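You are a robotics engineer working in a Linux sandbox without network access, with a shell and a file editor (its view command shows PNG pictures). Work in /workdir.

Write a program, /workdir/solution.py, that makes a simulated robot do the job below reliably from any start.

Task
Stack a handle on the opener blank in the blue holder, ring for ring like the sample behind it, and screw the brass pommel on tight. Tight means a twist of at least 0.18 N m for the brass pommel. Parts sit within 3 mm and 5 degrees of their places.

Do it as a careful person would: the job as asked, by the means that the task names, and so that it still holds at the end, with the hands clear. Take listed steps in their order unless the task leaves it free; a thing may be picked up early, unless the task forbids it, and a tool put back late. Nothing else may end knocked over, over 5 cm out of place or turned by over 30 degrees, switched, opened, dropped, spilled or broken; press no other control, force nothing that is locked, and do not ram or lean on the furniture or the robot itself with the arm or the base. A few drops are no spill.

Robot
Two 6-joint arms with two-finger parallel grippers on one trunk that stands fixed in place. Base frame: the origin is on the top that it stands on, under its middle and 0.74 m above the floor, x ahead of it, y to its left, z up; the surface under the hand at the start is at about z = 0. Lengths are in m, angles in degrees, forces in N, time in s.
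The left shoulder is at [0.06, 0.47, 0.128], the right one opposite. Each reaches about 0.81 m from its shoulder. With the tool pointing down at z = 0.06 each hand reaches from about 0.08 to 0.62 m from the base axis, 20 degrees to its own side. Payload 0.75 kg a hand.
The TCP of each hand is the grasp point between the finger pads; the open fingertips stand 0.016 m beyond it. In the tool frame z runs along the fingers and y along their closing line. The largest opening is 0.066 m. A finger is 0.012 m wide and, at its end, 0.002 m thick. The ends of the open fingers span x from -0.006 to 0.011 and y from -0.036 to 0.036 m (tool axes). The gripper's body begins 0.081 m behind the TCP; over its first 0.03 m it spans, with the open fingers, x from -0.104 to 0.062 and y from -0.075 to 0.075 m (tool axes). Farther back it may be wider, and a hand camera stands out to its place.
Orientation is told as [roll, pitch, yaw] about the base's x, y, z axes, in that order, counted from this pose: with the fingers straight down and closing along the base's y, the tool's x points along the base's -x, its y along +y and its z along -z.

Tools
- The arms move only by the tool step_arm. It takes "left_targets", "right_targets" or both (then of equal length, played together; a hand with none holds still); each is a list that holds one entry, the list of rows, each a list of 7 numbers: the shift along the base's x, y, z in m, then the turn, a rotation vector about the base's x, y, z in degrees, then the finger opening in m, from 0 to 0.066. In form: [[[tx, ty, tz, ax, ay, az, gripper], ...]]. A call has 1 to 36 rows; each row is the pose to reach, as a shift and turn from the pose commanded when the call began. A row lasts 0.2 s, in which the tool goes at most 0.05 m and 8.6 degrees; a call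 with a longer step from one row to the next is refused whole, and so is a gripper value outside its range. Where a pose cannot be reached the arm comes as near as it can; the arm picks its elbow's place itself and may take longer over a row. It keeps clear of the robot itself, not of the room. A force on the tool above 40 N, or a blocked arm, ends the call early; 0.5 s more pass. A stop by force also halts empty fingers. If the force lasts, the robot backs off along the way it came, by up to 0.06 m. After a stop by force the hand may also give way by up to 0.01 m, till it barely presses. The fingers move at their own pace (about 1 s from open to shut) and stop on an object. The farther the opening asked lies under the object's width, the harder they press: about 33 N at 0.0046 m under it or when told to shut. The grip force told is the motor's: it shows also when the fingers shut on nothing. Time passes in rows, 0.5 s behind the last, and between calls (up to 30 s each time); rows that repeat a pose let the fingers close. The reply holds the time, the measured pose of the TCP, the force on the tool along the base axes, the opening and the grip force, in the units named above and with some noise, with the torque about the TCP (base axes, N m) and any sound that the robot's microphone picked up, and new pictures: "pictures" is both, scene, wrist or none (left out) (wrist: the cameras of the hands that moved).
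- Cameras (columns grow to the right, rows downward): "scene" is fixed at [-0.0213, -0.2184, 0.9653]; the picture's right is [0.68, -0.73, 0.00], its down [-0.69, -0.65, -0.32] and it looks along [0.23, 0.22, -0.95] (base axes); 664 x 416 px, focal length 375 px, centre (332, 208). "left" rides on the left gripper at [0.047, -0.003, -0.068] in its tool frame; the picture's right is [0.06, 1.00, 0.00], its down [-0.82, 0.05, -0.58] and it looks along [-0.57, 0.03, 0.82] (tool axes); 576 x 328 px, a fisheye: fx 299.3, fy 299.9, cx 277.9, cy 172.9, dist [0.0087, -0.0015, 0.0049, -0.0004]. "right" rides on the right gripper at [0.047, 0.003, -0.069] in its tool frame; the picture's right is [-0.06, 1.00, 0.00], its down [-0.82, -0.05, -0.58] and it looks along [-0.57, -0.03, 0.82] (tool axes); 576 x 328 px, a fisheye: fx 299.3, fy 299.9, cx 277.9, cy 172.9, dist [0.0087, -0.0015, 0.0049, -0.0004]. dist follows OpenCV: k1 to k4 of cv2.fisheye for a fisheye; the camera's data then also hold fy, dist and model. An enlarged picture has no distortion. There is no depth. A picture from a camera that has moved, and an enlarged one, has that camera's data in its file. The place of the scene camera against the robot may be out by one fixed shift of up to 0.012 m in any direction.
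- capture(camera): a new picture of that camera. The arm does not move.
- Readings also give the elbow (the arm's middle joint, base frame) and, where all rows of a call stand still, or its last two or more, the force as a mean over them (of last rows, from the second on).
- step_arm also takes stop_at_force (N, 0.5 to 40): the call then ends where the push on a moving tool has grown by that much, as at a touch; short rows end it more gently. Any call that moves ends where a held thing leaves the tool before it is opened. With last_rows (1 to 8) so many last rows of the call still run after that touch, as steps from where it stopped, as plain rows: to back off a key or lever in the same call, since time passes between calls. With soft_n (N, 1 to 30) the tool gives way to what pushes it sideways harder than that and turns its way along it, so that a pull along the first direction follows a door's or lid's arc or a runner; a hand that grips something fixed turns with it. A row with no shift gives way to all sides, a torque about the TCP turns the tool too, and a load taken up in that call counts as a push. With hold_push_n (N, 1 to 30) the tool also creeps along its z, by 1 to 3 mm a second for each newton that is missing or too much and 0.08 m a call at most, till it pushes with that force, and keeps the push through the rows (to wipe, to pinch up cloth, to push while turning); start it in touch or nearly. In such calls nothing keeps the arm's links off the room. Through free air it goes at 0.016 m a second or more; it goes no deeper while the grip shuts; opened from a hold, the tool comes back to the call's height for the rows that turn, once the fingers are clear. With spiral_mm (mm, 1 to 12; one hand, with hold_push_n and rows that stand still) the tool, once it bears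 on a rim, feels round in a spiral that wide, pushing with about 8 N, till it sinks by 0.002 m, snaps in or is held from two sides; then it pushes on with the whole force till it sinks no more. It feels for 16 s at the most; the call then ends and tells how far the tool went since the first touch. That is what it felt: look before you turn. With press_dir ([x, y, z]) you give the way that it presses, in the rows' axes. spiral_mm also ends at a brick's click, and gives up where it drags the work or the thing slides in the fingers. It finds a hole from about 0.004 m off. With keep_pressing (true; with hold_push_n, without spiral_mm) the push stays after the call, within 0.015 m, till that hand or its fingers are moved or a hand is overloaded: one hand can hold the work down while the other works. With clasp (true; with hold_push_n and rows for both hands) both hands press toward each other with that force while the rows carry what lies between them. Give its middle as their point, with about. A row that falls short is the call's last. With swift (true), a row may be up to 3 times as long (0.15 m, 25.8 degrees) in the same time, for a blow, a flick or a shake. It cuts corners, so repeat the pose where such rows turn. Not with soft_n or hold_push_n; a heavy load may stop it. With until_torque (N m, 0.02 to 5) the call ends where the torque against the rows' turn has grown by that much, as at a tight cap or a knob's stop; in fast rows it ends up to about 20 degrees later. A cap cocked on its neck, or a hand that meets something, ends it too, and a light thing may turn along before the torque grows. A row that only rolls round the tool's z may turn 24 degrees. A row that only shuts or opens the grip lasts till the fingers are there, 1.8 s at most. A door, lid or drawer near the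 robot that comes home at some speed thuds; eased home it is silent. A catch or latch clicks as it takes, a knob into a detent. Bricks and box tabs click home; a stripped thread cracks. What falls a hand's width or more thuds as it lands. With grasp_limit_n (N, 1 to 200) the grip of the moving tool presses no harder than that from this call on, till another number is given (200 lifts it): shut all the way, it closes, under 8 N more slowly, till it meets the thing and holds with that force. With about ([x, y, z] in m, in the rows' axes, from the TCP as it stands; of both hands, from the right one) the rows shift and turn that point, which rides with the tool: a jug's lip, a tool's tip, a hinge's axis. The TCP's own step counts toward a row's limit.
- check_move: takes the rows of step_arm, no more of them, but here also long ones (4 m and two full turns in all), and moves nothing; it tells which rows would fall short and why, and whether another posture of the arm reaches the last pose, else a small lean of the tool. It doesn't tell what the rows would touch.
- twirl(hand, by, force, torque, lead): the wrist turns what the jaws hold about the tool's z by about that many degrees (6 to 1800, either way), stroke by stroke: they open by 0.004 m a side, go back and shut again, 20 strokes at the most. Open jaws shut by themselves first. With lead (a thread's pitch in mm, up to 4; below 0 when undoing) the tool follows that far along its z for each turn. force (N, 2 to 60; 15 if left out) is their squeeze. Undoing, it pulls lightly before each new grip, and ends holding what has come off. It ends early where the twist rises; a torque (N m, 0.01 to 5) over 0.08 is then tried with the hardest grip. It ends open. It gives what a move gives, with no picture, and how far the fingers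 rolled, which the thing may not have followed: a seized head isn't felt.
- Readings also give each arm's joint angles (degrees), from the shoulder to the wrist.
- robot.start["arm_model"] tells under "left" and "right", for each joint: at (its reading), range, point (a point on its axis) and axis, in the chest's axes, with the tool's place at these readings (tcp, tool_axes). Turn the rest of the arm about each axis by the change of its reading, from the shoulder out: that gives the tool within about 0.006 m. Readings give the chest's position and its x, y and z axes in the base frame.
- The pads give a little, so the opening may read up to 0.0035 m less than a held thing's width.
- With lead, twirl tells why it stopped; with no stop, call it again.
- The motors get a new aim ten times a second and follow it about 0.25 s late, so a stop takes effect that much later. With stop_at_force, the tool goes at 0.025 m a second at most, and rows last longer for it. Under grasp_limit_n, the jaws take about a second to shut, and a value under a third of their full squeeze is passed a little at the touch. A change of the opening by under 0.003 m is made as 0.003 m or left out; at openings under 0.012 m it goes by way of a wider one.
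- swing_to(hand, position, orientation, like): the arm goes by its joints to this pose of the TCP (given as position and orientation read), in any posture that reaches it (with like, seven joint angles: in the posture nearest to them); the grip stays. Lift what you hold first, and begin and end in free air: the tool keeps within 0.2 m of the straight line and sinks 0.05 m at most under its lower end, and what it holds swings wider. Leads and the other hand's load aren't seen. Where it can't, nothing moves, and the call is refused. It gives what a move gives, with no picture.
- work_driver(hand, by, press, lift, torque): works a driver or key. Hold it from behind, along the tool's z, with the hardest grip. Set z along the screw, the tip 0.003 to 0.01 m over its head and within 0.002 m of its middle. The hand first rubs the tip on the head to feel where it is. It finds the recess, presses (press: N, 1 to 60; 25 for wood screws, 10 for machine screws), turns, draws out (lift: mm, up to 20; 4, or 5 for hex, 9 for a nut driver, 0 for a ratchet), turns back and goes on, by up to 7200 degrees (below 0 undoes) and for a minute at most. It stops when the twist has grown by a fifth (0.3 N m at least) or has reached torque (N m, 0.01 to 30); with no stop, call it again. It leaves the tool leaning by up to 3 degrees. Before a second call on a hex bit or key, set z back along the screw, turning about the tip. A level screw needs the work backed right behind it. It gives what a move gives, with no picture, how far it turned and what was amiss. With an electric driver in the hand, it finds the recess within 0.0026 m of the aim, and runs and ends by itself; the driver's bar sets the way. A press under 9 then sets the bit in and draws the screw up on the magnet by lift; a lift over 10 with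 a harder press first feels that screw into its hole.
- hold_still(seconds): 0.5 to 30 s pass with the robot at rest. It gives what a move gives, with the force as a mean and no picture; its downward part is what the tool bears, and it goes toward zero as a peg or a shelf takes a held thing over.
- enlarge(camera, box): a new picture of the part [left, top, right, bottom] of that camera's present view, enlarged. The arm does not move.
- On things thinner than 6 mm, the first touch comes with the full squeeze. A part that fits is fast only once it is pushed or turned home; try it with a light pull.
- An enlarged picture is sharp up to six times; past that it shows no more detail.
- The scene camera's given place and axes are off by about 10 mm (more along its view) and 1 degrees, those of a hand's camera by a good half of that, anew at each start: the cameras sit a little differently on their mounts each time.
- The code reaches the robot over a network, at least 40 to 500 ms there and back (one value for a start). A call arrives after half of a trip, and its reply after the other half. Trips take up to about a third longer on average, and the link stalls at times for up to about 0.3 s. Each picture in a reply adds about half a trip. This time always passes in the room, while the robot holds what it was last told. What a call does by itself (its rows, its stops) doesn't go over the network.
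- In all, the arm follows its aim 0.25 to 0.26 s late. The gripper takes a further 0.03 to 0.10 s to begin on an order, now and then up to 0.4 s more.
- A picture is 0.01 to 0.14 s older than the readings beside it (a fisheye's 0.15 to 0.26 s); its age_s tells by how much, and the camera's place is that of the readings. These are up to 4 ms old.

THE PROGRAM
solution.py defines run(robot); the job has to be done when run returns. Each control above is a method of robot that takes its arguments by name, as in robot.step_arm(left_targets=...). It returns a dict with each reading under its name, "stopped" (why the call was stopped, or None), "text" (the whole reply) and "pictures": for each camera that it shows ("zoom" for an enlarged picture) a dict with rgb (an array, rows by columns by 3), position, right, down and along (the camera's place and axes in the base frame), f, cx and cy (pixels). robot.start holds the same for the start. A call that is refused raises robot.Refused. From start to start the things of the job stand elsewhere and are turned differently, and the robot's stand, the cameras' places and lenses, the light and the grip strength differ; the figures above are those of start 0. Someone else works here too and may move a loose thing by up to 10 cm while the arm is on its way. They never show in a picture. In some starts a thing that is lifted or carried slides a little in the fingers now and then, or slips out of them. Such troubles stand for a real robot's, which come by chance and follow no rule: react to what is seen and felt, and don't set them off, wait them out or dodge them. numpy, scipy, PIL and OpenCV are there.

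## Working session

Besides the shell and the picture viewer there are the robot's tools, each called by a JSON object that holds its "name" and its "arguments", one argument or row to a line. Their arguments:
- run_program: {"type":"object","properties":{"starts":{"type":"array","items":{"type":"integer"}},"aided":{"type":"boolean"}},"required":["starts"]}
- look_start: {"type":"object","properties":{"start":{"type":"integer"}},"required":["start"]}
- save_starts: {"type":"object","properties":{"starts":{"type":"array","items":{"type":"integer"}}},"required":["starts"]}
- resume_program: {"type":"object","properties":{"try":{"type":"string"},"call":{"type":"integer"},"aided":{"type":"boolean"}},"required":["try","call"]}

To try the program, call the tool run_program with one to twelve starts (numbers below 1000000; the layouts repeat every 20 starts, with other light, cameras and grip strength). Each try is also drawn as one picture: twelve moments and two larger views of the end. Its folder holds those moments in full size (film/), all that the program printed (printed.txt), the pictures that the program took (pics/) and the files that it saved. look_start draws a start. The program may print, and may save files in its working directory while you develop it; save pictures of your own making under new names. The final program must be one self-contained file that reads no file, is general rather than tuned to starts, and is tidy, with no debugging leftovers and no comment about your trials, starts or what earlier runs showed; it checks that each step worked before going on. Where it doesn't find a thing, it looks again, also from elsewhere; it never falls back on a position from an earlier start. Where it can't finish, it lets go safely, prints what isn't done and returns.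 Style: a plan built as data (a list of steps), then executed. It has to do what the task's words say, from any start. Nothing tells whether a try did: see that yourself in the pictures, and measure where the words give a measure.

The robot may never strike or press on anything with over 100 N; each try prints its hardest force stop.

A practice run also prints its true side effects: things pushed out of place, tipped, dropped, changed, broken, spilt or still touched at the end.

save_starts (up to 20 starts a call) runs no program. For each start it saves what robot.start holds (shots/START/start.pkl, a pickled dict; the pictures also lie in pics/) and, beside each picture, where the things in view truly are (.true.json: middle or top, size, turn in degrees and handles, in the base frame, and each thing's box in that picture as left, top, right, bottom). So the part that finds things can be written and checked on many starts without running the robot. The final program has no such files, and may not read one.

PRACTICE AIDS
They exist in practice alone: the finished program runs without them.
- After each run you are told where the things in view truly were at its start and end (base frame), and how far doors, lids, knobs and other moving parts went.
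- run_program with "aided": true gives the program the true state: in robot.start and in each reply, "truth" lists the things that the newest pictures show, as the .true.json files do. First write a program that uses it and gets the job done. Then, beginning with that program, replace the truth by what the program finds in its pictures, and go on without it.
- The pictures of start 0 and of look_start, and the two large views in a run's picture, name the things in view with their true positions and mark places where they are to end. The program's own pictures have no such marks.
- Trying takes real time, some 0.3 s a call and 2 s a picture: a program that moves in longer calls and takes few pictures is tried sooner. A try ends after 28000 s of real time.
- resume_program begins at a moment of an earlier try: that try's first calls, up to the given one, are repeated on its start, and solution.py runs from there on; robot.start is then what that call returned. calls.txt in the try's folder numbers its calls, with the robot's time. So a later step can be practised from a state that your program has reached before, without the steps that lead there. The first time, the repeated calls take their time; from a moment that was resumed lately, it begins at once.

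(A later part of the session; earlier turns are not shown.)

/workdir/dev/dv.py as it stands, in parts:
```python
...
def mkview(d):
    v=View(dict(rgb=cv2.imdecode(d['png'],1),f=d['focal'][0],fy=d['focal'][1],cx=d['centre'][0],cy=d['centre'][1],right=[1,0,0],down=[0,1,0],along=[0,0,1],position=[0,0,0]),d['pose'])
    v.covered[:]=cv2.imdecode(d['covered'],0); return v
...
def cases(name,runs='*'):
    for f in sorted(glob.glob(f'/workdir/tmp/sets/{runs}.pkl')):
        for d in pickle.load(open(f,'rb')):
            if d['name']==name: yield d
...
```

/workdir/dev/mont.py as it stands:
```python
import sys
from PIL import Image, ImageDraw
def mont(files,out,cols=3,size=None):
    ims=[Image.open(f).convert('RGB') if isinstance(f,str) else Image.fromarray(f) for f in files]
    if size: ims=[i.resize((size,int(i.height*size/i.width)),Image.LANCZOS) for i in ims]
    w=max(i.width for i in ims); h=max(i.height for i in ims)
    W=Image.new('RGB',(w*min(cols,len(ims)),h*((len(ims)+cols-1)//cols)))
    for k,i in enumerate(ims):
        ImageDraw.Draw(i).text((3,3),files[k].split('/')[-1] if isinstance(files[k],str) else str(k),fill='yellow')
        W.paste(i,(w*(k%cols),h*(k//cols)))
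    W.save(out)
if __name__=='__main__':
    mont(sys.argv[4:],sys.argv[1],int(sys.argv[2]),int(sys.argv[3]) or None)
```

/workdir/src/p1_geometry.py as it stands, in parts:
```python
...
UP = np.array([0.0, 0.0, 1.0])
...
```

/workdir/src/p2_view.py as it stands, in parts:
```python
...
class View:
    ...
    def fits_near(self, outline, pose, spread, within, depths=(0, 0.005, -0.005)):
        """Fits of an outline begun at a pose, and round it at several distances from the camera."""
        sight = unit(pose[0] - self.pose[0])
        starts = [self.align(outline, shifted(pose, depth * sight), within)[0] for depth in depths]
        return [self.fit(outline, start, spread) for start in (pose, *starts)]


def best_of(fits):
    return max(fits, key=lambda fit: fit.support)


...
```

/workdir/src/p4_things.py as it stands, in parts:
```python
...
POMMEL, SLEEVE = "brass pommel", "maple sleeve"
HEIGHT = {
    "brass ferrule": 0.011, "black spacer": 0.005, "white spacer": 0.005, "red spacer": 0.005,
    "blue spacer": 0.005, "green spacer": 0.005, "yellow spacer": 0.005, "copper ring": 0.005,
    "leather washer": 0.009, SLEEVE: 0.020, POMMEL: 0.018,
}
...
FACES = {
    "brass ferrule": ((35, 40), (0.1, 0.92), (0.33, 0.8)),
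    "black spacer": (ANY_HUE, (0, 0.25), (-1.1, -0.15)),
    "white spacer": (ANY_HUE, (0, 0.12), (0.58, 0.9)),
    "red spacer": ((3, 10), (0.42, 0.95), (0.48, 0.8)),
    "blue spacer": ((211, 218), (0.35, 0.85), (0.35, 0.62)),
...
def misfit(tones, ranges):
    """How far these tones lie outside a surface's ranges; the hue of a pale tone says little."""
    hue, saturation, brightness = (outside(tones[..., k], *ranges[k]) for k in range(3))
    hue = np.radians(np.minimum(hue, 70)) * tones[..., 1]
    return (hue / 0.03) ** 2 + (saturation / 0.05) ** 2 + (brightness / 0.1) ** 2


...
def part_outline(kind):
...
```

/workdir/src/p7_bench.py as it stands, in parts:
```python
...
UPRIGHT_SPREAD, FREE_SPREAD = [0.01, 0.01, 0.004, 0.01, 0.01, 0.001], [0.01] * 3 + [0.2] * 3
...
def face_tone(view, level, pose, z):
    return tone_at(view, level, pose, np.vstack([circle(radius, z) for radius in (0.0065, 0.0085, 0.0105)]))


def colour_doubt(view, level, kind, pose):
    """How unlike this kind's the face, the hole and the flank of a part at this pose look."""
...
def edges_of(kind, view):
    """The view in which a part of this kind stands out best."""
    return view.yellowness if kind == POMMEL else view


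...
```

View /workdir/tmp/m.png

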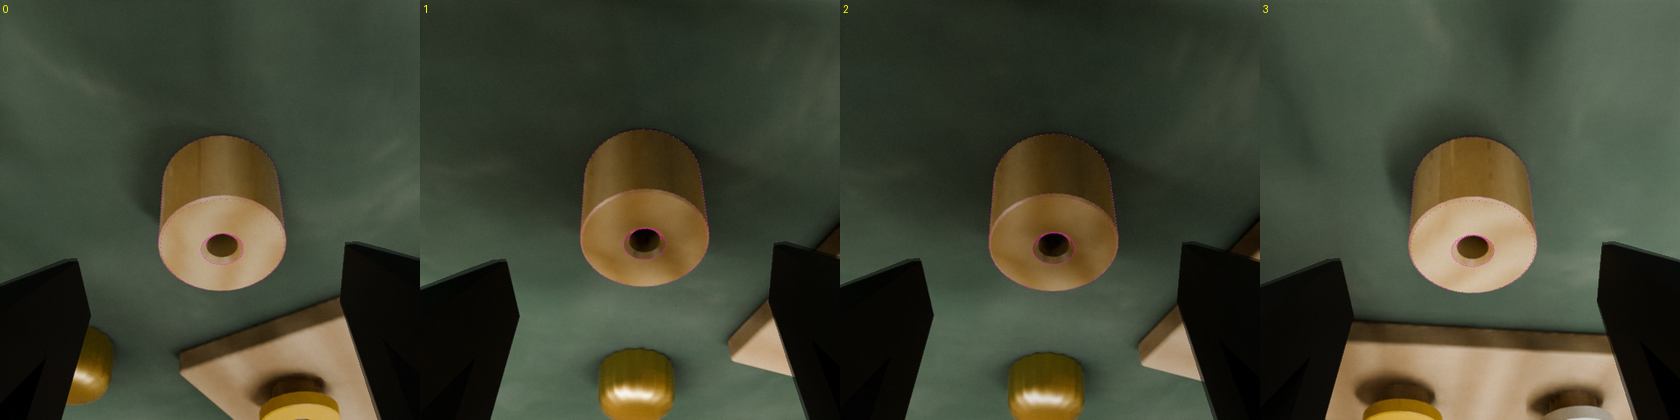

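```bash
cd /workdir/dev; export OMP_NUM_THREADS=1; cat > d12.py <<'E'
from dv import *
import collections
S=collections.defaultdict(list)
for d in cases('inspect'):
    if d['run']=='030_start33' and d['i']>170: continue
    v=mkview(d['view']); kind=d['kind']; pose=d['out']
    if pose is None:
        f=best_of(edges_of(kind,v).fits_near(part_outline(kind),d['pose'],UPRIGHT_SPREAD,.008))
        if f.support<.8: continue
        pose=f.pose
    if pose[1][2,2]<.99: continue
    S[kind].append((*face_tone(v,d['level'],pose,HEIGHT[kind]*(.35 if kind==POMMEL else .5)),colour_doubt(v,d['level'],kind,pose)))
for d in cases('tops'):
    if not d['out'] or d['side'] or d['run']=='029_start29': continue
    v=mkview(d['view']); kind=d['kind']; f=best_of(v.fits_near(part_outline(kind), (d['top']+HEIGHT[kind]/2*UP, np.eye(3)), UPRIGHT_SPREAD, 0.008))
    S[kind+' top'].append((*face_tone(v,d['level'],f.pose,HEIGHT[kind]/2),misfit(face_tone(v,d['level'],f.pose,HEIGHT[kind]/2),FACES[kind])))
for k in sorted(S):
    x=np.array(S[k]); print(k,len(x),FACES.get(k),'\n   ',[tuple(np.round(r,2).tolist()) for r in x[np.argsort(-x[:,3])[:4]]])
E
python d12.py
```

```text
black spacer 63 ((-60, 300), (0, 0.25), (-1.1, -0.15)) 
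    [(38.720001220703125, 0.09000000357627869, -0.49000000953674316, 16.0), (36.06999969482422, 0.1599999964237213, -0.9599999785423279, 15.729999542236328), (35.34000015258789, 0.15000000596046448, -1.399999976158142, 9.029999732971191), (206.0800018310547, 0.07999999821186066, 0.09000000357627869, 5.829999923706055)]
black spacer top 31 None 
    [(31.100000381469727, 0.20000000298023224, -1.350000023841858, 6.070000171661377), (30.719999313354492, 0.33000001311302185, -1.1299999952316284, 2.390000104904175), (76.9000015258789, 0.029999999329447746, -1.25, 2.119999885559082), (35.33000183105469, 0.25999999046325684, -1.2300000190734863, 1.8300000429153442)]
blue spacer 30 ((211, 218), (0.35, 0.85), (0.35, 0.62)) 
    [(215.33999633789062, 0.5099999904632568, 0.5799999833106995, 16.0), (216.10000610351562, 0.41999998688697815, 0.5899999737739563, 16.0), (218.52999877929688, 0.47999998927116394, 0.46000000834465027, 13.850000381469727), (217.86000061035156, 0.5600000023841858, 0.5299999713897705, 11.680000305175781)]
blue spacer top 15 None 
    [(213.14999389648438, 0.75, -0.11999999731779099, 22.389999389648438), (215.1699981689453, 0.7599999904632568, -0.07999999821186066, 18.829999923706055), (212.66000366210938, 0.7400000095367432, 0.05000000074505806, 9.180000305175781), (213.0800018310547, 0.7400000095367432, 0.07999999821186066, 7.139999866485596)]
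brass ferrule 34 ((35, 40), (0.1, 0.92), (0.33, 0.8)) 
    [(41.93000030517578, 0.949999988079071, 0.41999998688697815, 1.5), (32.119998931884766, 0.10999999940395355, 0.9100000262260437, 1.190000057220459), (44.349998474121094, 0.10999999940395355, 0.8899999856948853, 0.9599999785423279), (41.08000183105469, 0.05000000074505806, 0.6499999761581421, 0.8799999952316284)]
brass ferrule top 16 None 
    [(41.16999816894531, 0.6700000166893005, 0.41999998688697815, 0.20999999344348907), (41.040000915527344, 0.75, 0.33000001311302185, 0.20000000298023224), (40.08000183105469, 0.8299999833106995, 0.41999998688697815, 0.0), (39.119998931884766, 0.6899999976158142, 0.47999998927116394, 0.0)]
brass pommel 36 ((35, 41), (0.45, 0.87), (0.25, 0.68)) 
    [(40.130001068115234, 0.7599999904632568, 0.41999998688697815, 16.0), (38.220001220703125, 0.33000001311302185, 0.7900000214576721, 15.510000228881836), (38.58000183105469, 0.41999998688697815, 0.699999988079071, 13.75), (40.130001068115234, 0.75, 0.4000000059604645, 9.5600004196167)]
copper ring 66 ((19, 25), (0.12, 0.85), (0.4, 0.86)) 
    [(26.290000915527344, 0.8399999737739563, 0.25, 18.719999313354492), (26.420000076293945, 0.8899999856948853, 0.3499999940395355, 17.510000228881836), (27.420000076293945, 0.9200000166893005, 0.12999999523162842, 16.760000228881836), (24.270000457763672, 0.6700000166893005, 0.3400000035762787, 16.350000381469727)]
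copper ring top 31 None 
    [(27.600000381469727, 0.8700000047683716, 0.46000000834465027, 1.9199999570846558), (24.270000457763672, 0.8399999737739563, 0.3100000023841858, 0.7799999713897705), (26.56999969482422, 0.8500000238418579, 0.3700000047683716, 0.6800000071525574), (26.280000686645508, 0.7699999809265137, 0.47999998927116394, 0.33000001311302185)]
leather washer 138 ((19, 24), (0.5, 0.76), (-0.1, 0.3)) 
    [(24.239999771118164, 0.7699999809265137, -0.5299999713897705, 18.610000610351562), (14.25, 0.41999998688697815, -0.009999999776482582, 16.43000030517578), (19.979999542236328, 0.4000000059604645, 0.17000000178813934, 14.869999885559082), (21.06999969482422, 0.5, -0.009999999776482582, 14.1899995803833)]
leather washer top 62 None 
    [(19.670000076293945, 0.550000011920929, -0.7200000286102295, 39.02000045776367), (22.649999618530273, 0.6299999952316284, -0.7099999785423279, 37.7599983215332), (22.190000534057617, 0.6499999761581421, -0.6899999976158142, 34.83000183105469), (22.530000686645508, 0.7900000214576721, -0.6800000071525574, 34.119998931884766)]
maple sleeve 38 ((30, 35), (0.2, 0.4), (0.52, 0.8)) 
    [(36.03, 0.6, 0.2, 25.85), (36.27, 0.61, 0.3, 22.4), (35.0, 0.55, 0.32, 16.55), (32.78, 0.51, 0.55, 4.67)]
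maple sleeve top 15 None 
    [(31.93000030517578, 0.6100000143051147, 0.12999999523162842, 33.43000030517578), (35.38999938964844, 0.5600000023841858, 0.2800000011920929, 16.450000762939453), (33.310001373291016, 0.49000000953674316, 0.2199999988079071, 12.3100004196167), (34.36000061035156, 0.5099999904632568, 0.3499999940395355, 7.730000019073486)]
red spacer 35 ((3, 10), (0.42, 0.95), (0.48, 0.8)) 
    [(9.350000381469727, 0.949999988079071, 0.5899999737739563, 13.960000038146973), (-0.38999998569488525, 0.5, 0.5799999833106995, 2.25), (10.109999656677246, 0.949999988079071, 0.5, 2.0799999237060547), (1.7100000381469727, 0.3700000047683716, 0.5299999713897705, 1.2899999618530273)]
red spacer top 16 None 
    [(8.5600004196167, 0.9300000071525574, -0.11999999731779099, 36.09000015258789), (7.170000076293945, 0.8100000023841858, -0.029999999329447746, 26.510000228881836), (10.390000343322754, 0.9100000262260437, -0.029999999329447746, 25.81999969482422), (11.859999656677246, 0.9399999976158142, 0.009999999776482582, 23.399999618530273)]
white spacer 62 ((-60, 300), (0, 0.12), (0.58, 0.9)) 
    [(46.84000015258789, 0.019999999552965164, 0.6499999761581421, 8.350000381469727), (21.020000457763672, 0.05000000074505806, 0.6299999952316284, 2.2100000381469727), (49.91999816894531, 0.05000000074505806, 0.44999998807907104, 1.7000000476837158), (32.290000915527344, 0.10000000149011612, 0.800000011920929, 1.6399999856948853)]
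white spacer top 31 None 
    [(19.690000534057617, 0.05000000074505806, 0.3199999928474426, 6.739999771118164), (41.279998779296875, 0.03999999910593033, 0.33000001311302185, 6.460000038146973), (36.939998626708984, 0.14000000059604645, 0.33000001311302185, 6.349999904632568), (47.900001525878906, 0.05000000074505806, 0.3400000035762787, 5.760000228881836)]
```

```bash
cd /workdir; wc -l src/*.py; cat dev/build.sh; ls dev runs tmp | head -150
```

```text
    17 src/p0_head.py
   128 src/p1_geometry.py
   179 src/p2_view.py
    59 src/p3_kin.py
   178 src/p4_things.py
    52 src/p5_find.py
   254 src/p6_arm.py
   380 src/p7_bench.py
   285 src/p8_survey.py
   308 src/p9_hands.py
   353 src/pa_build.py
  2193 total
#!/bin/bash
# build.sh [extra files...] -> solution.py
cd /workdir; cat src/p*.py "$@" > solution.py; python3 -m py_compile solution.py && wc -l solution.py
dev:
base0.py
build.sh
c1.py
cal1.py
cal2.py
collect.py
core1.py
core2.py
d1.py
d10.py
d11.py
d12.py
d2.py
d3.py
d4.py
d5.py
d6.py
d7.py
d8.py
d9.py
dropper.py
droptest.py
dry.py
ds.py
ds1.py
ds2.py
ds3.py
ds4.py
ds5.py
dv.py
e.py
ed.py
f1.py
f2.py
f3.py
fake.py
fr1.py
fr2.py
g3.py
g4.py
g5.py
g6.py
geo1.py
geo2.py
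hyb.py
id1.py
id2.py
id3.py
id4.py
insp.py
k1.py
k2.py
k3.py
k4.py
kin.py
lg.py
m1.py
mont.py
none.py
pm1.py
pm2.py
pm3.py
pt.py
pv.py
q1.py
r1.py
r2.py
r3.py
r4.py
r5.py
r6.py
rec.py
rec_drop.py
rh.py
ri.py
rl.py
rl2.py
rn.py
rn2.py
rs.py
rt.py
ss1.py
ss2.py
ss3.py
ss4.py
ss5.py
t1.py
t2.py
t3.py
t4.py
t5.py
t6.py
tc.py
tp1.py
tp2.py
tp3.py
tp4.py
tq.py
tr.py
tw.py
vb.py
vis1.py
vis2.py
w1.py

runs:
002_start1
003_start0
004_start0
005_start0
005_start3
006_start0
007_start0
007_start1
008_start1
008_start10
008_start11
008_start12
008_start14
008_start16
008_start17
008_start2
008_start3
008_start6
008_start7
008_start8
009_start0
009_start7
010_start7
011_start2
011_start3
012_start3
013_start3
014_start3
015_start3
016_start1
016_start3
017_start4
018_start1
018_start3
019_start3
020_start1
021_start1
022_start3
023_start3
024_start3
025_start1
026_start20
026_start24
```

```bash
cd /workdir; cat src/p0*.py src/p1*.py src/p2*.py src/p3*.py src/p4*.py
```

```text
"""Stack the opener's handle like the sample and screw the pommel on.

Lengths are in metres and, unless a name says degrees, angles in radians.
A pose is a pair of a position and a rotation matrix, in the base frame.
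"""
from collections import Counter
from contextlib import suppress
from copy import copy
from dataclasses import dataclass, field, replace
from functools import cached_property, lru_cache
from itertools import dropwhile, product

import cv2
import numpy as np
from scipy.optimize import least_squares
from scipy.spatial.transform import Rotation


# ---------------------------------------------------------------- geometry

UP = np.array([0.0, 0.0, 1.0])
TOOL_DOWN = np.diag([-1.0, 1.0, -1.0])
ORIGIN = (np.zeros(3), np.eye(3))


def norm(v):
    return float(np.linalg.norm(v))


def unit(v):
    return v / (np.linalg.norm(v, axis=-1, keepdims=True) + 1e-12)


def turn(vector):
    return Rotation.from_rotvec(vector).as_matrix()


def turn_of(matrix):
    return Rotation.from_matrix(matrix).as_rotvec()


def attitude(yaw_deg, tilt_deg):
    """The tool pointing down, its fingers tilted toward the given heading."""
    angles = [0, -tilt_deg, yaw_deg]
    return Rotation.from_euler("xyz", angles, degrees=True).as_matrix() @ TOOL_DOWN


def heading(v):
    return float(np.degrees(np.arctan2(v[1], v[0])))


def degrees_between(a, b):
    return float(np.degrees(np.arccos(np.clip(unit(a) @ unit(b), -1, 1))))


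def swing(a, b):
    """The smallest rotation that takes direction a to direction b."""
    axis = np.cross(a, b)
    if norm(axis) < 1e-9:
        axis = np.cross(a, [0.6, 0.8, 0.0])
    return turn(unit(axis) * np.radians(degrees_between(a, b)))


def compose(a, b):
    return a[0] + a[1] @ b[0], a[1] @ b[1]


def invert(a):
    return -a[1].T @ a[0], a[1].T


def place(pose, points):
    return pose[0] + np.asarray(points) @ pose[1].T


def shifted(pose, shift):
    return pose[0] + shift, pose[1]


def nudged(pose, twist):
    return pose[0] + twist[:3], turn(twist[3:]) @ pose[1]


def difference(a, b):
    """The shift and turn that take pose b to pose a."""
    return np.r_[a[0] - b[0], turn_of(a[1] @ b[1].T)]


def standing(x, y, yaw=0.0, z=0.0):
    return np.array([x, y, z], float), turn(UP * yaw)


def circle(radius, z=0.0):
    angle = np.arange(24) * np.pi / 12
    return np.c_[radius * np.cos(angle), radius * np.sin(angle), np.full(24, z)]


# An outline is a pair of arrays: points on a body's visible edges, and the
# edges' directions there. The eye is given in the body's own frame.

def join(outlines):
    return tuple(np.vstack(part) for part in zip(*outlines))


def segment(a, b, step):
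    a, b = np.array(a, float), np.array(b, float)
    count = max(1, round(norm(b - a) / step))
    along = (np.arange(count)[:, None] + 0.5) / count
    return a + (b - a) * along, np.tile(unit(b - a), (count, 1))


def box_outline(low, high, eye, step):
    corners = np.array([low, high], float)
    facing = np.array([eye < corners[0], eye > corners[1]])
    lines = []
    for axis, s, t in product(range(3), (0, 1), (0, 1)):
        i, j = (axis + 1) % 3, (axis + 2) % 3
        if facing[s, i] or facing[t, j]:
            ends = corners.copy()
            ends[:, i], ends[:, j] = corners[s, i], corners[t, j]
            lines.append(segment(*ends, step))
    return join(lines)


def turned_outline(profile, eye, step, creases=(), count=64):
    """Outline of a turned body; its profile lists (radius, height) upward."""
    profile = np.array(profile, float)
    angle = np.arange(count) * 2 * np.pi / count
    out = np.c_[np.cos(angle), np.sin(angle), np.zeros(count)]
    run = np.diff(profile, axis=0)
    normal = unit(np.c_[run[:, 1], -run[:, 0]])
    level = normal[:, 0] * profile[:-1, 0] + normal[:, 1] * (profile[:-1, 1] - eye[2])
    facing = normal[:, :1] * (out @ eye) > level[:, None]
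    lines = []
    for k in range(1, len(profile) - 1):
        seen = facing[k - 1] | facing[k] if k in creases else facing[k - 1] != facing[k]
        lines.append((profile[k, 0] * out[seen] + profile[k, 1] * UP, np.cross(UP, out[seen])))
    for k, spread in enumerate(normal[:, 0] * norm(eye[:2])):
        if abs(level[k]) < spread and norm(run[k]) > 0.7 * step:
            for side in (-1, 1):
                at = np.arctan2(eye[1], eye[0]) + side * np.arccos(level[k] / spread)
                ends = [(r * np.cos(at), r * np.sin(at), z) for r, z in profile[k:k + 2]]
                lines.append(segment(*ends, step))
    return join(lines)


# ---------------------------------------------------------------- pictures

@dataclass
class Fit:
    """A body's pose in a picture, and how well its edges bear that out."""
    pose: tuple
    information: np.ndarray
    support: float
    weaker_half: float
    seen: float


class View:
    """A picture together with the lens and the place of its camera."""

    def __init__(self, picture, pose=None):
        self.image = picture["rgb"].astype(np.float32)
        self.size = np.array(self.image.shape[1::-1])
        self.focal = np.array([picture["f"], picture.get("fy", picture["f"])], float)
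        self.centre = np.array([picture["cx"], picture["cy"]], float)
        self.fisheye = picture["dist"] if picture.get("model") == "fisheye" else None
        axes = np.array([picture["right"], picture["down"], picture["along"]]).T
        told = np.array(picture["position"], float), Rotation.from_matrix(axes).as_matrix()
        self.pose = pose or told
        self.covered = np.zeros(self.image.shape[:2], np.uint8)
        self._grain = {}

    @cached_property
    def yellowness(self):
        """The same view showing how yellow things are: brass stands out even where it mirrors the table."""
        red, green, blue = cv2.split(cv2.GaussianBlur(self.image, (0, 0), 0.6) + 20)
        other = copy(self)
        other.image, other._grain = np.dstack([80 * np.log((red + green) / 2 / blue), 0.3 * red]), {}
        return other

    def pixels(self, points):
        """Pixels of points that are given in the camera's frame."""
        if self.fisheye is None:
            flat = points[..., :2] / np.maximum(points[..., 2:], 1e-4)
        else:
            off_axis = np.hypot(points[..., 0], points[..., 1]) + 1e-12
            angle = np.arctan2(off_axis, points[..., 2])
            bent = angle * np.polyval([*self.fisheye[::-1], 1], np.minimum(angle, 1.5) ** 2)
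            flat = points[..., :2] * (bent / off_axis)[..., None]
        return flat * self.focal + self.centre

    def project(self, points):
        return self.pixels((np.asarray(points) - self.pose[0]) @ self.pose[1])

    def scale(self, point):
        """Pixels per metre at a point."""
        return self.focal[0] / norm(point - self.pose[0])

    def sample(self, pixels, image=None, blend=cv2.INTER_LINEAR):
        image = self.image if image is None else image
        grid = np.clip(pixels, -9, 9999).astype(np.float32).reshape(-1, pixels.shape[-2], 2)
        values = cv2.remap(image, grid, None, blend, borderMode=cv2.BORDER_REPLICATE)
        return values.reshape(*pixels.shape[:-1], -1)

    def shows(self, pixels):
        inside = ((pixels > 3) & (pixels < self.size - 4)).all(-1)
        return inside & (self.sample(pixels, self.covered, cv2.INTER_NEAREST)[..., 0] == 0)

    def cover(self, points, margin, farthest=9.0):
        """Mark what the hull of these points hides, as far as it lies before the camera and within this depth."""
        points = (points - self.pose[0]) @ self.pose[1]
        for depth, side in ((0.02, 1), (farthest, -1)):
            kept = side * (points[:, 2] - depth) > 0
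            cuts = [a + (b - a) * (depth - a[2]) / (b[2] - a[2]) for a, b in product(points[kept], points[~kept])]
            points = np.vstack([points[kept], *cuts])
        if len(points):
            hull = cv2.convexHull(self.pixels(points).astype(np.int32))
            cv2.fillConvexPoly(self.covered, hull, 1)
            cv2.polylines(self.covered, [hull], True, 1, max(1, int(2 * margin)))

    def trace(self, outline, pose):
        """An outline's offsets from the body's origin, pixels and normals."""
        points, tangents = outline(place(invert(pose), self.pose[0]))
        offsets, tangents = points @ pose[1].T, tangents @ pose[1].T
        pixels = self.project(pose[0] + offsets)
        along = unit(self.project(pose[0] + offsets + 1e-4 * tangents) - pixels)
        return offsets, pixels, np.c_[-along[:, 1], along[:, 0]]

    def edges(self, pixels, normals, reach):
        """Distance along each normal to the likeliest edge, and its strength."""
        stride = max(0.5, reach / 12)
        steps = np.arange(-reach - 3 * stride, reach + 3.1 * stride, stride)
        across = pixels[:, None] + steps[None, :, None] * normals[:, None]
        along = np.c_[normals[:, 1], -normals[:, 0]][:, None]
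        strip = sum(self.sample(across + k * along, blend=cv2.INTER_CUBIC) for k in (-1, 0, 1)) / 3
        slope = np.linalg.norm(strip[:, 4:] - strip[:, :-4], axis=2) / 2
        steps, inner = steps[3:-3], slope[:, 1:-1]
        peak = (inner >= slope[:, :-2]) & (inner > slope[:, 2:])
        best = (np.sqrt(inner) * peak * np.exp(-0.8 * (steps / reach) ** 2)).argmax(1)
        row = np.arange(len(best))
        before, at, after = (slope[row, best + k] for k in range(3))
        between = 0.5 * (before - after) / np.minimum(before - 2 * at + after, -1e-6)
        found = peak[row, best] & (at > 1.5) & self.shows(pixels)
        return (np.where(found, steps[best] + stride * between, 0),
                np.where(found, np.minimum(at / 12, 1), 0))

    def fit(self, outline, pose, spread, prior=None):
        """Pull an outline onto the picture's edges; spread bounds shift and turn."""
        prior = prior or pose
        stiffness = np.diag(1 / np.square(spread))
        scale = self.scale(pose[0])
        fine = max(2, 0.00045 * scale)
        for reach in [*np.geomspace(max(8, 0.003 * scale), fine, 6), fine]:
            offsets, pixels, normals = self.trace(outline, pose)
            distance, strength = self.edges(pixels, normals, reach)
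            moved = self.project(pose[0] + offsets + 1e-5 * np.eye(3)[:, None]) - pixels
            slope = (moved * normals).sum(2).T / 1e-5
            slope = np.c_[slope, np.cross(offsets, slope)]
            twist, pull = np.zeros(6), stiffness @ difference(prior, pose)
            for _ in range(4):
                left = distance - slope @ twist
                weight = strength / (1 + (3 * left / reach) ** 2) ** 2 * min(1, 2 * fine / reach) ** 2
                information = slope.T @ (slope * weight[:, None])
                twist = np.linalg.solve(information + stiffness, slope.T @ (weight * distance) + pull)
            pose = nudged(pose, twist)
        seen = self.shows(pixels)
        borne = np.sqrt(strength) * np.exp(-2 * ((distance - slope @ twist) / fine) ** 2)
        halves = (pixels - pixels.mean(0)) @ circle(1)[:, :2].T > 0
        weaker_half = ((borne @ halves + 1) / (np.float32(seen) @ halves + 1)).min()
        return Fit(pose, information, borne.sum() / max(seen.sum(), 1), weaker_half, seen.mean())

    def grain(self, shrink):
        """The direction of the edge at each pixel, as a doubled angle."""
        if shrink not in self._grain:
            small = cv2.resize(self.image, None, fx=1 / shrink, fy=1 / shrink, interpolation=cv2.INTER_AREA)
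            self._grain[shrink] = edge_grain(small, 1.0) * (self.covered[::shrink, ::shrink, None] == 0)[
                :small.shape[0], :small.shape[1]]
        return self._grain[shrink]

    def align(self, outline, pose, within):
        """Slide an outline across the picture to where it meets most edges."""
        shrink = 2 if self.scale(pose[0]) < 6000 else 4
        _, pixels, normals = self.trace(outline, pose)
        span = int(within * self.scale(pose[0]) / shrink) + 2
        grain = self.grain(shrink)
        cells = np.round((pixels + 0.5) / shrink - 0.5).astype(int)
        keep = ((cells >= -span) & (cells < np.array(grain.shape[1::-1]) + span)).all(1)
        if keep.sum() < 8:
            return pose, 0.0
        cells, normals = cells[keep], normals[keep]
        low, high = cells.min(0), cells.max(0) + 1
        stamp = np.zeros((*(high - low)[::-1], 2), np.float32)
        np.add.at(stamp, tuple((cells - low).T[::-1]), doubled(normals))
        grain = cv2.copyMakeBorder(grain, *[2 * span] * 4, cv2.BORDER_CONSTANT)
        grain = grain[low[1] + span:high[1] + 3 * span, low[0] + span:high[0] + 3 * span]
        score = cv2.matchTemplate(grain, stamp, cv2.TM_CCORR)
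        shift = (np.array(np.unravel_index(score.argmax(), score.shape)[::-1]) - span) * shrink
        sight = unit(pose[0] - self.pose[0])
        sideways = np.linalg.svd(sight[None])[2][1:]
        slope = (self.project(pose[0] + 1e-3 * sideways) - self.project(pose[0])).T / 1e-3
        return shifted(pose, np.linalg.solve(slope, shift) @ sideways), score.max() / len(keep)

    def fits_near(self, outline, pose, spread, within, depths=(0, 0.005, -0.005)):
        """Fits of an outline begun at a pose, and round it at several distances from the camera."""
        sight = unit(pose[0] - self.pose[0])
        starts = [self.align(outline, shifted(pose, depth * sight), within)[0] for depth in depths]
        return [self.fit(outline, start, spread) for start in (pose, *starts)]


def best_of(fits):
    return max(fits, key=lambda fit: fit.support)


def doubled(normals):
    return np.stack([normals[..., 0] ** 2 - normals[..., 1] ** 2, 2 * normals[..., 0] * normals[..., 1]], -1)


def edge_grain(image, blur):
    smooth = cv2.GaussianBlur(image, (0, 0), blur)
    slopes = np.stack([cv2.Sobel(smooth, -1, 1, 0), cv2.Sobel(smooth, -1, 0, 1)], -1) / 8
    grain = doubled(slopes).sum(2)
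    return grain / (np.linalg.norm(grain, axis=2, keepdims=True) + 30)


# ---------------------------------------------------------------- the arm's linkage

JOINTS = [0, 1, 3, 4, 5, 6]
FLANGE = turn([0, -np.pi / 2, 0]) @ TOOL_DOWN


@dataclass(frozen=True)
class Linkage:
    """Closed-form kinematics of one arm. Each method takes one case or rows of them."""
    shoulder: np.ndarray
    upper: float
    fore: float
    hand: float
    bend: float
    offsets: np.ndarray

    @classmethod
    def from_model(cls, model, chest):
        points = np.array(model["point"])[JOINTS]
        upper = points[2] - points[1]
        lean = np.arctan2(upper @ np.cross(model["axis"][1], UP), upper[2])
        return cls(points[1] + chest, norm(upper), norm(points[4] - points[2]),
                   norm(model["tcp"] - points[4]), lean - np.radians(model["at"][1]), np.zeros(6))

    def frames(self, q):
        """The elbow, the wrist and the tool's attitude."""
        q = q + self.offsets
        lean, pitch = q[..., 1:2] + self.bend, q[..., 1:2] + q[..., 2:3] - np.pi / 2
        out = np.stack([np.cos(q[..., 0]), np.sin(q[..., 0]), 0 * q[..., 0]], -1)
        elbow = self.shoulder + self.upper * (np.sin(lean) * out + np.cos(lean) * UP)
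        wrist = elbow + self.fore * (np.cos(pitch) * out - np.sin(pitch) * UP)
        forearm = Rotation.from_euler("ZY", np.concatenate([q[..., :1], pitch], -1))
        return elbow, wrist, (forearm * Rotation.from_euler("XYX", q[..., 3:])).as_matrix() @ FLANGE

    def forward(self, q):
        _, wrist, axes = self.frames(q)
        return wrist + self.hand * axes[..., 2], axes

    def inverse(self, pose):
        """Joint angles for a pose; out of reach, the elbow is straight."""
        position, axes = pose
        wrist = position - self.hand * axes[..., 2] - self.shoulder
        out, up = np.hypot(wrist[..., 0], wrist[..., 1]), wrist[..., 2]
        span = np.hypot(out, up)
        spread = (self.upper ** 2 + span ** 2 - self.fore ** 2) / (2 * self.upper * span)
        lean = np.arctan2(out, up) - np.arccos(np.clip(spread, -1, 1))
        pitch = np.arctan2(self.upper * np.cos(lean) - up, out - self.upper * np.sin(lean))
        base, lift = np.arctan2(wrist[..., 1], wrist[..., 0]), lean - self.bend
        forearm = Rotation.from_euler("ZY", np.stack([base, pitch], -1))
        hand = (forearm.inv() * Rotation.from_matrix(axes @ FLANGE.T)).as_euler("XYX")
        return np.concatenate([np.stack([base, lift, pitch + np.pi / 2 - lift], -1), hand], -1) - self.offsets

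    def jacobian(self, q, point):
        """How a point of the tool shifts and turns with each joint."""
        positions, axes = self.forward(q + 1e-6 * np.eye(7, 6, -1))
        positions = positions + axes @ point
        return np.c_[positions[1:] - positions[0], turn_of(axes[1:] @ axes[0].T)].T / 1e-6


# ---------------------------------------------------------------- what the things look like

RADIUS = 0.013
POMMEL, SLEEVE = "brass pommel", "maple sleeve"
HEIGHT = {
    "brass ferrule": 0.011, "black spacer": 0.005, "white spacer": 0.005, "red spacer": 0.005,
    "blue spacer": 0.005, "green spacer": 0.005, "yellow spacer": 0.005, "copper ring": 0.005,
    "leather washer": 0.009, SLEEVE: 0.020, POMMEL: 0.018,
}
METALS = ("brass ferrule", "copper ring", POMMEL)

BOARD_HALF, BOARD_TOP, PEDESTAL_TOP = 0.087, 0.009, 0.017
PEGS = np.array([(x, y, PEDESTAL_TOP) for x, y in product((-0.058, 0, 0.058), repeat=2)])
SHOULDER_TOP, ROD_TOP = 0.076, 0.1915

# A tone is a hue in degrees, a saturation and a log brightness against the table's.
# Each surface has a range of each: glare makes it paler and brighter.
ANY_HUE = (-60, 300)
SURFACES = {
    "table": ((80, 150), (0.11, 0.3), (-0.4, 0.25)),
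    "wood": ((27, 37), (0.2, 0.45), (0.4, 0.8)),
    "holder": ((203, 213), (0.35, 0.65), (-0.3, 0.4)),
    "brass": ((35, 42), (0.5, 0.95), (0.1, 0.65)),
    "pale": (ANY_HUE, (0, 0.13), (0.05, 1)),
    "grey": (ANY_HUE, (0, 0.1), (-0.8, -0.1)),
    "dark": (ANY_HUE, (0, 0.3), (-3, -1.05)),
}
FACES = {
    "brass ferrule": ((35, 40), (0.1, 0.92), (0.33, 0.8)),
    "black spacer": (ANY_HUE, (0, 0.25), (-1.1, -0.15)),
    "white spacer": (ANY_HUE, (0, 0.12), (0.58, 0.9)),
    "red spacer": ((3, 10), (0.42, 0.95), (0.48, 0.8)),
    "blue spacer": ((211, 218), (0.35, 0.85), (0.35, 0.62)),
    "green spacer": ((112, 130), (0.24, 0.6), (0.28, 0.5)),
    "yellow spacer": ((38, 42), (0.45, 0.8), (0.62, 0.9)),
    "copper ring": ((19, 25), (0.12, 0.85), (0.4, 0.86)),
    "leather washer": ((19, 24), (0.5, 0.76), (-0.1, 0.3)),
    SLEEVE: ((30, 35), (0.2, 0.4), (0.52, 0.8)),
    POMMEL: ((35, 41), (0.45, 0.87), (0.25, 0.68)),
}
FLANKS = {
    "brass ferrule": ((34, 49), (0.8, 1), (-0.3, 0.6)),
    "black spacer": (ANY_HUE, (0, 0.62), (-2, -0.6)),
    "white spacer": (ANY_HUE, (0, 0.32), (0.15, 0.9)),
    "red spacer": ((4, 13), (0.75, 1), (-0.35, 0.65)),
    "blue spacer": ((209, 227), (0.3, 0.95), (-0.6, 0.45)),
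    "green spacer": ((82, 130), (0.48, 0.85), (-0.8, 0.4)),
    "yellow spacer": ((38, 44), (0.62, 0.9), (0.4, 0.85)),
    "copper ring": ((21, 28), (0.62, 0.92), (0.15, 0.62)),
    "leather washer": ((21, 26), (0.64, 0.84), (-1.1, 0)),
    SLEEVE: ((32, 38), (0.38, 0.78), (-0.45, 0.8)),
    POMMEL: ((35, 59), (0.7, 1), (-0.8, 0.6)),
}
POMMEL_BASE = ((33, 42), (0.05, 0.95), (0.1, 0.85))
ANY_SIDE = {kind: [(min(face[0], flank[0]), max(face[1], flank[1])) for face, flank in zip(FACES[kind], FLANKS[kind])]
            for kind in HEIGHT}
# Tones that give a part away from afar, and those of the table, the holder and the wood in light or shade.
PATCHES = {**ANY_SIDE, "white spacer": (ANY_HUE, (0, 0.14), (0.45, 0.9)), "brass ferrule": ANY_SIDE[POMMEL],
           "copper ring": ((19, 27), (0.5, 0.92), (0.25, 0.86))}
GROUNDS = (((60, 160), (0.11, 0.5), (-1.3, 0.25)), ((195, 211), (0.3, 0.8), (-2, 0.4)), ((27, 38), (0.2, 0.62), (-0.7, 0.8)))
# The usual colours of the table and of the flanks in a finished handle, where the metals mirror the table.
TABLE_COLOUR = np.array([82, 100, 79])
STACKED_COLOURS = {
    "brass ferrule": (105, 78, 8), "black spacer": (27, 25, 22), "white spacer": (200, 197, 188),
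    "red spacer": (167, 20, 3), "blue spacer": (12, 80, 145), "green spacer": (45, 120, 42),
    "yellow spacer": (220, 160, 12), "copper ring": (113, 60, 13), "leather washer": (87, 46, 19),
    SLEEVE: (188, 154, 103), POMMEL: (129, 96, 18),
}


def tone_of(rgb, level):
    hsv = cv2.cvtColor(np.float32(rgb).reshape(-1, 1, 3) + 4, cv2.COLOR_RGB2HSV).reshape(np.shape(rgb))
    return np.stack([(hsv[..., 0] + 60) % 360 - 60, hsv[..., 1], np.log(hsv[..., 2].clip(1)) - level], -1)


def outside(values, low, high):
    return np.abs(values - np.clip(values, low, high))


def misfit(tones, ranges):
    """How far these tones lie outside a surface's ranges; the hue of a pale tone says little."""
    hue, saturation, brightness = (outside(tones[..., k], *ranges[k]) for k in range(3))
    hue = np.radians(np.minimum(hue, 70)) * tones[..., 1]
    return (hue / 0.03) ** 2 + (saturation / 0.05) ** 2 + (brightness / 0.1) ** 2


def table_pixels(view):
    """Colours from a wide picture that belong to the table top."""
    colours = view.image[::3, ::3]
    tones = tone_of(colours, 0)
    green = (np.abs(tones[..., 0] - 130) < 50) & (tones[..., 1] > 0.08)
    return colours[green if green.any() else ~green]


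def table_level(view):
    """Log brightness of the table top in a wide picture."""
    return float(np.median(tone_of(table_pixels(view), 0)[:, 2]))


def part_outline(kind):
    half, rim = HEIGHT[kind] / 2, RADIUS - 0.00004
    if kind == POMMEL:
        dome = [(0.0129, 0.001), (0.0125, 0.003), (0.0117, 0.0047), (0.0098, 0.0066), (0.007, 0.008), (0.0035, 0.0088)]
        profile, creases = [(0.003, 0.001 - half), (0.0038, -half), (0.0128, -half), *dome, (0, half)], (1, 2)
    else:
        upper = [(rim, half - 0.0005), (rim - 0.0005, half), (0.0043, half), (0.0033, half - 0.001)]
        profile = [(0.0033, 0), *[(r, -z) for r, z in upper[::-1]], *upper, (0.0033, 0)]
        creases = (2, 3, 4, 5, 6, 7)

    def outline(eye):
        points, tangents = turned_outline(profile, eye, 0.001, creases)
        keep = (np.hypot(*points.T[:2]) > 0.006) | (points[:, 2] * np.sign(eye[2]) > 0)
        return points[keep], tangents[keep]
    return outline


def tip_outline(bare):
    """The rod's threaded end, of which this length stands out of the stack."""
    profile = [(0, -0.03), (0.00285, -0.03), (0.00285, -0.0106), (0.003, -0.0104), (0.003, -0.0015), (0.002, 0), (0, 0)]

    def outline(eye):
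        points, tangents = turned_outline(profile, eye, 0.0005, creases=(2, 5), count=40)
        keep = points[:, 2] > -min(0.022, bare - 0.001)
        return points[keep], tangents[keep]
    return outline


def board_outline(eye):
    return box_outline((-BOARD_HALF, -BOARD_HALF, 0), (BOARD_HALF, BOARD_HALF, BOARD_TOP), eye, 0.003)


def holder_outline(eye):
    return join([box_outline((-0.03, -0.05, 0), (0.03, 0.05, 0.008), eye, 0.002),
                 box_outline((-0.015, -0.031, 0.008), (0.015, 0.031, 0.03), eye, 0.002)])


def sample_outline(eye):
    label = [(-0.0356, -0.05, 0.003), (-0.0356, 0.05, 0.003), (-0.0284, 0.05, 0.03), (-0.0284, -0.05, 0.03)]
    return join([*(segment(label[k - 1], label[k], 0.003) for k in range(4)),
                 box_outline((0.0305, -0.04, 0.008), (0.0335, 0.04, 0.223), eye, 0.004),
                 turned_outline([(0, SHOULDER_TOP), (RADIUS, SHOULDER_TOP), (RADIUS, 0.19)], eye, 0.002)])


def lattice(xs, ys, zs):
    return np.array(list(product(xs, ys, zs)), float)


def rim(half_x, half_y, z):
    steps = (-0.8, -0.4, 0, 0.4, 0.8)
    return np.vstack([lattice((-half_x, half_x), np.multiply(steps, half_y), [z]),
                      lattice(np.multiply(steps, half_x), (-half_y, half_y), [z])])


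@dataclass(frozen=True)
class Fixture:
    """A large thing: its edges, and groups of points with the surfaces that may show there."""
    name: str
    outline: object
    symmetry_deg: int
    pattern: tuple
    least_score: float


BOARD = Fixture("board", board_outline, 90, (
    (rim(0.08, 0.08, BOARD_TOP), ("wood",)),
    (lattice((-0.029, 0.029), (-0.029, 0.029), [BOARD_TOP]), ("wood",)),
    (rim(0.098, 0.098, BOARD_TOP), ("table", "holder", "pale"))), 0.42)
HOLDER = Fixture("holder", holder_outline, 180, (
    (rim(0.024, 0.044, 0.008), ("holder",)),
    (rim(0.039, 0.059, 0.008), ("table", "wood", "pale"))), 0.45)
SAMPLE = Fixture("sample", sample_outline, 360, (
    (lattice([-0.032], (-0.044, -0.038, 0.038, 0.044), [0.016]), ("pale",)),
    (lattice((-0.005, 0.008), (-0.042, -0.036, 0.036, 0.042), [0.008]), ("dark",)),
    (lattice([0.03], (-0.032, -0.024, 0.024, 0.032), (0.1, 0.15, 0.21)), ("pale", "grey")),
    (lattice([0.03], (-0.05, 0.05), (0.1, 0.15, 0.21)), ("table", "wood", "dark")),
    (lattice((-0.005, 0.005), (-0.005, 0.005), [0.19]), ("brass", "wood"))), 0.3)
```

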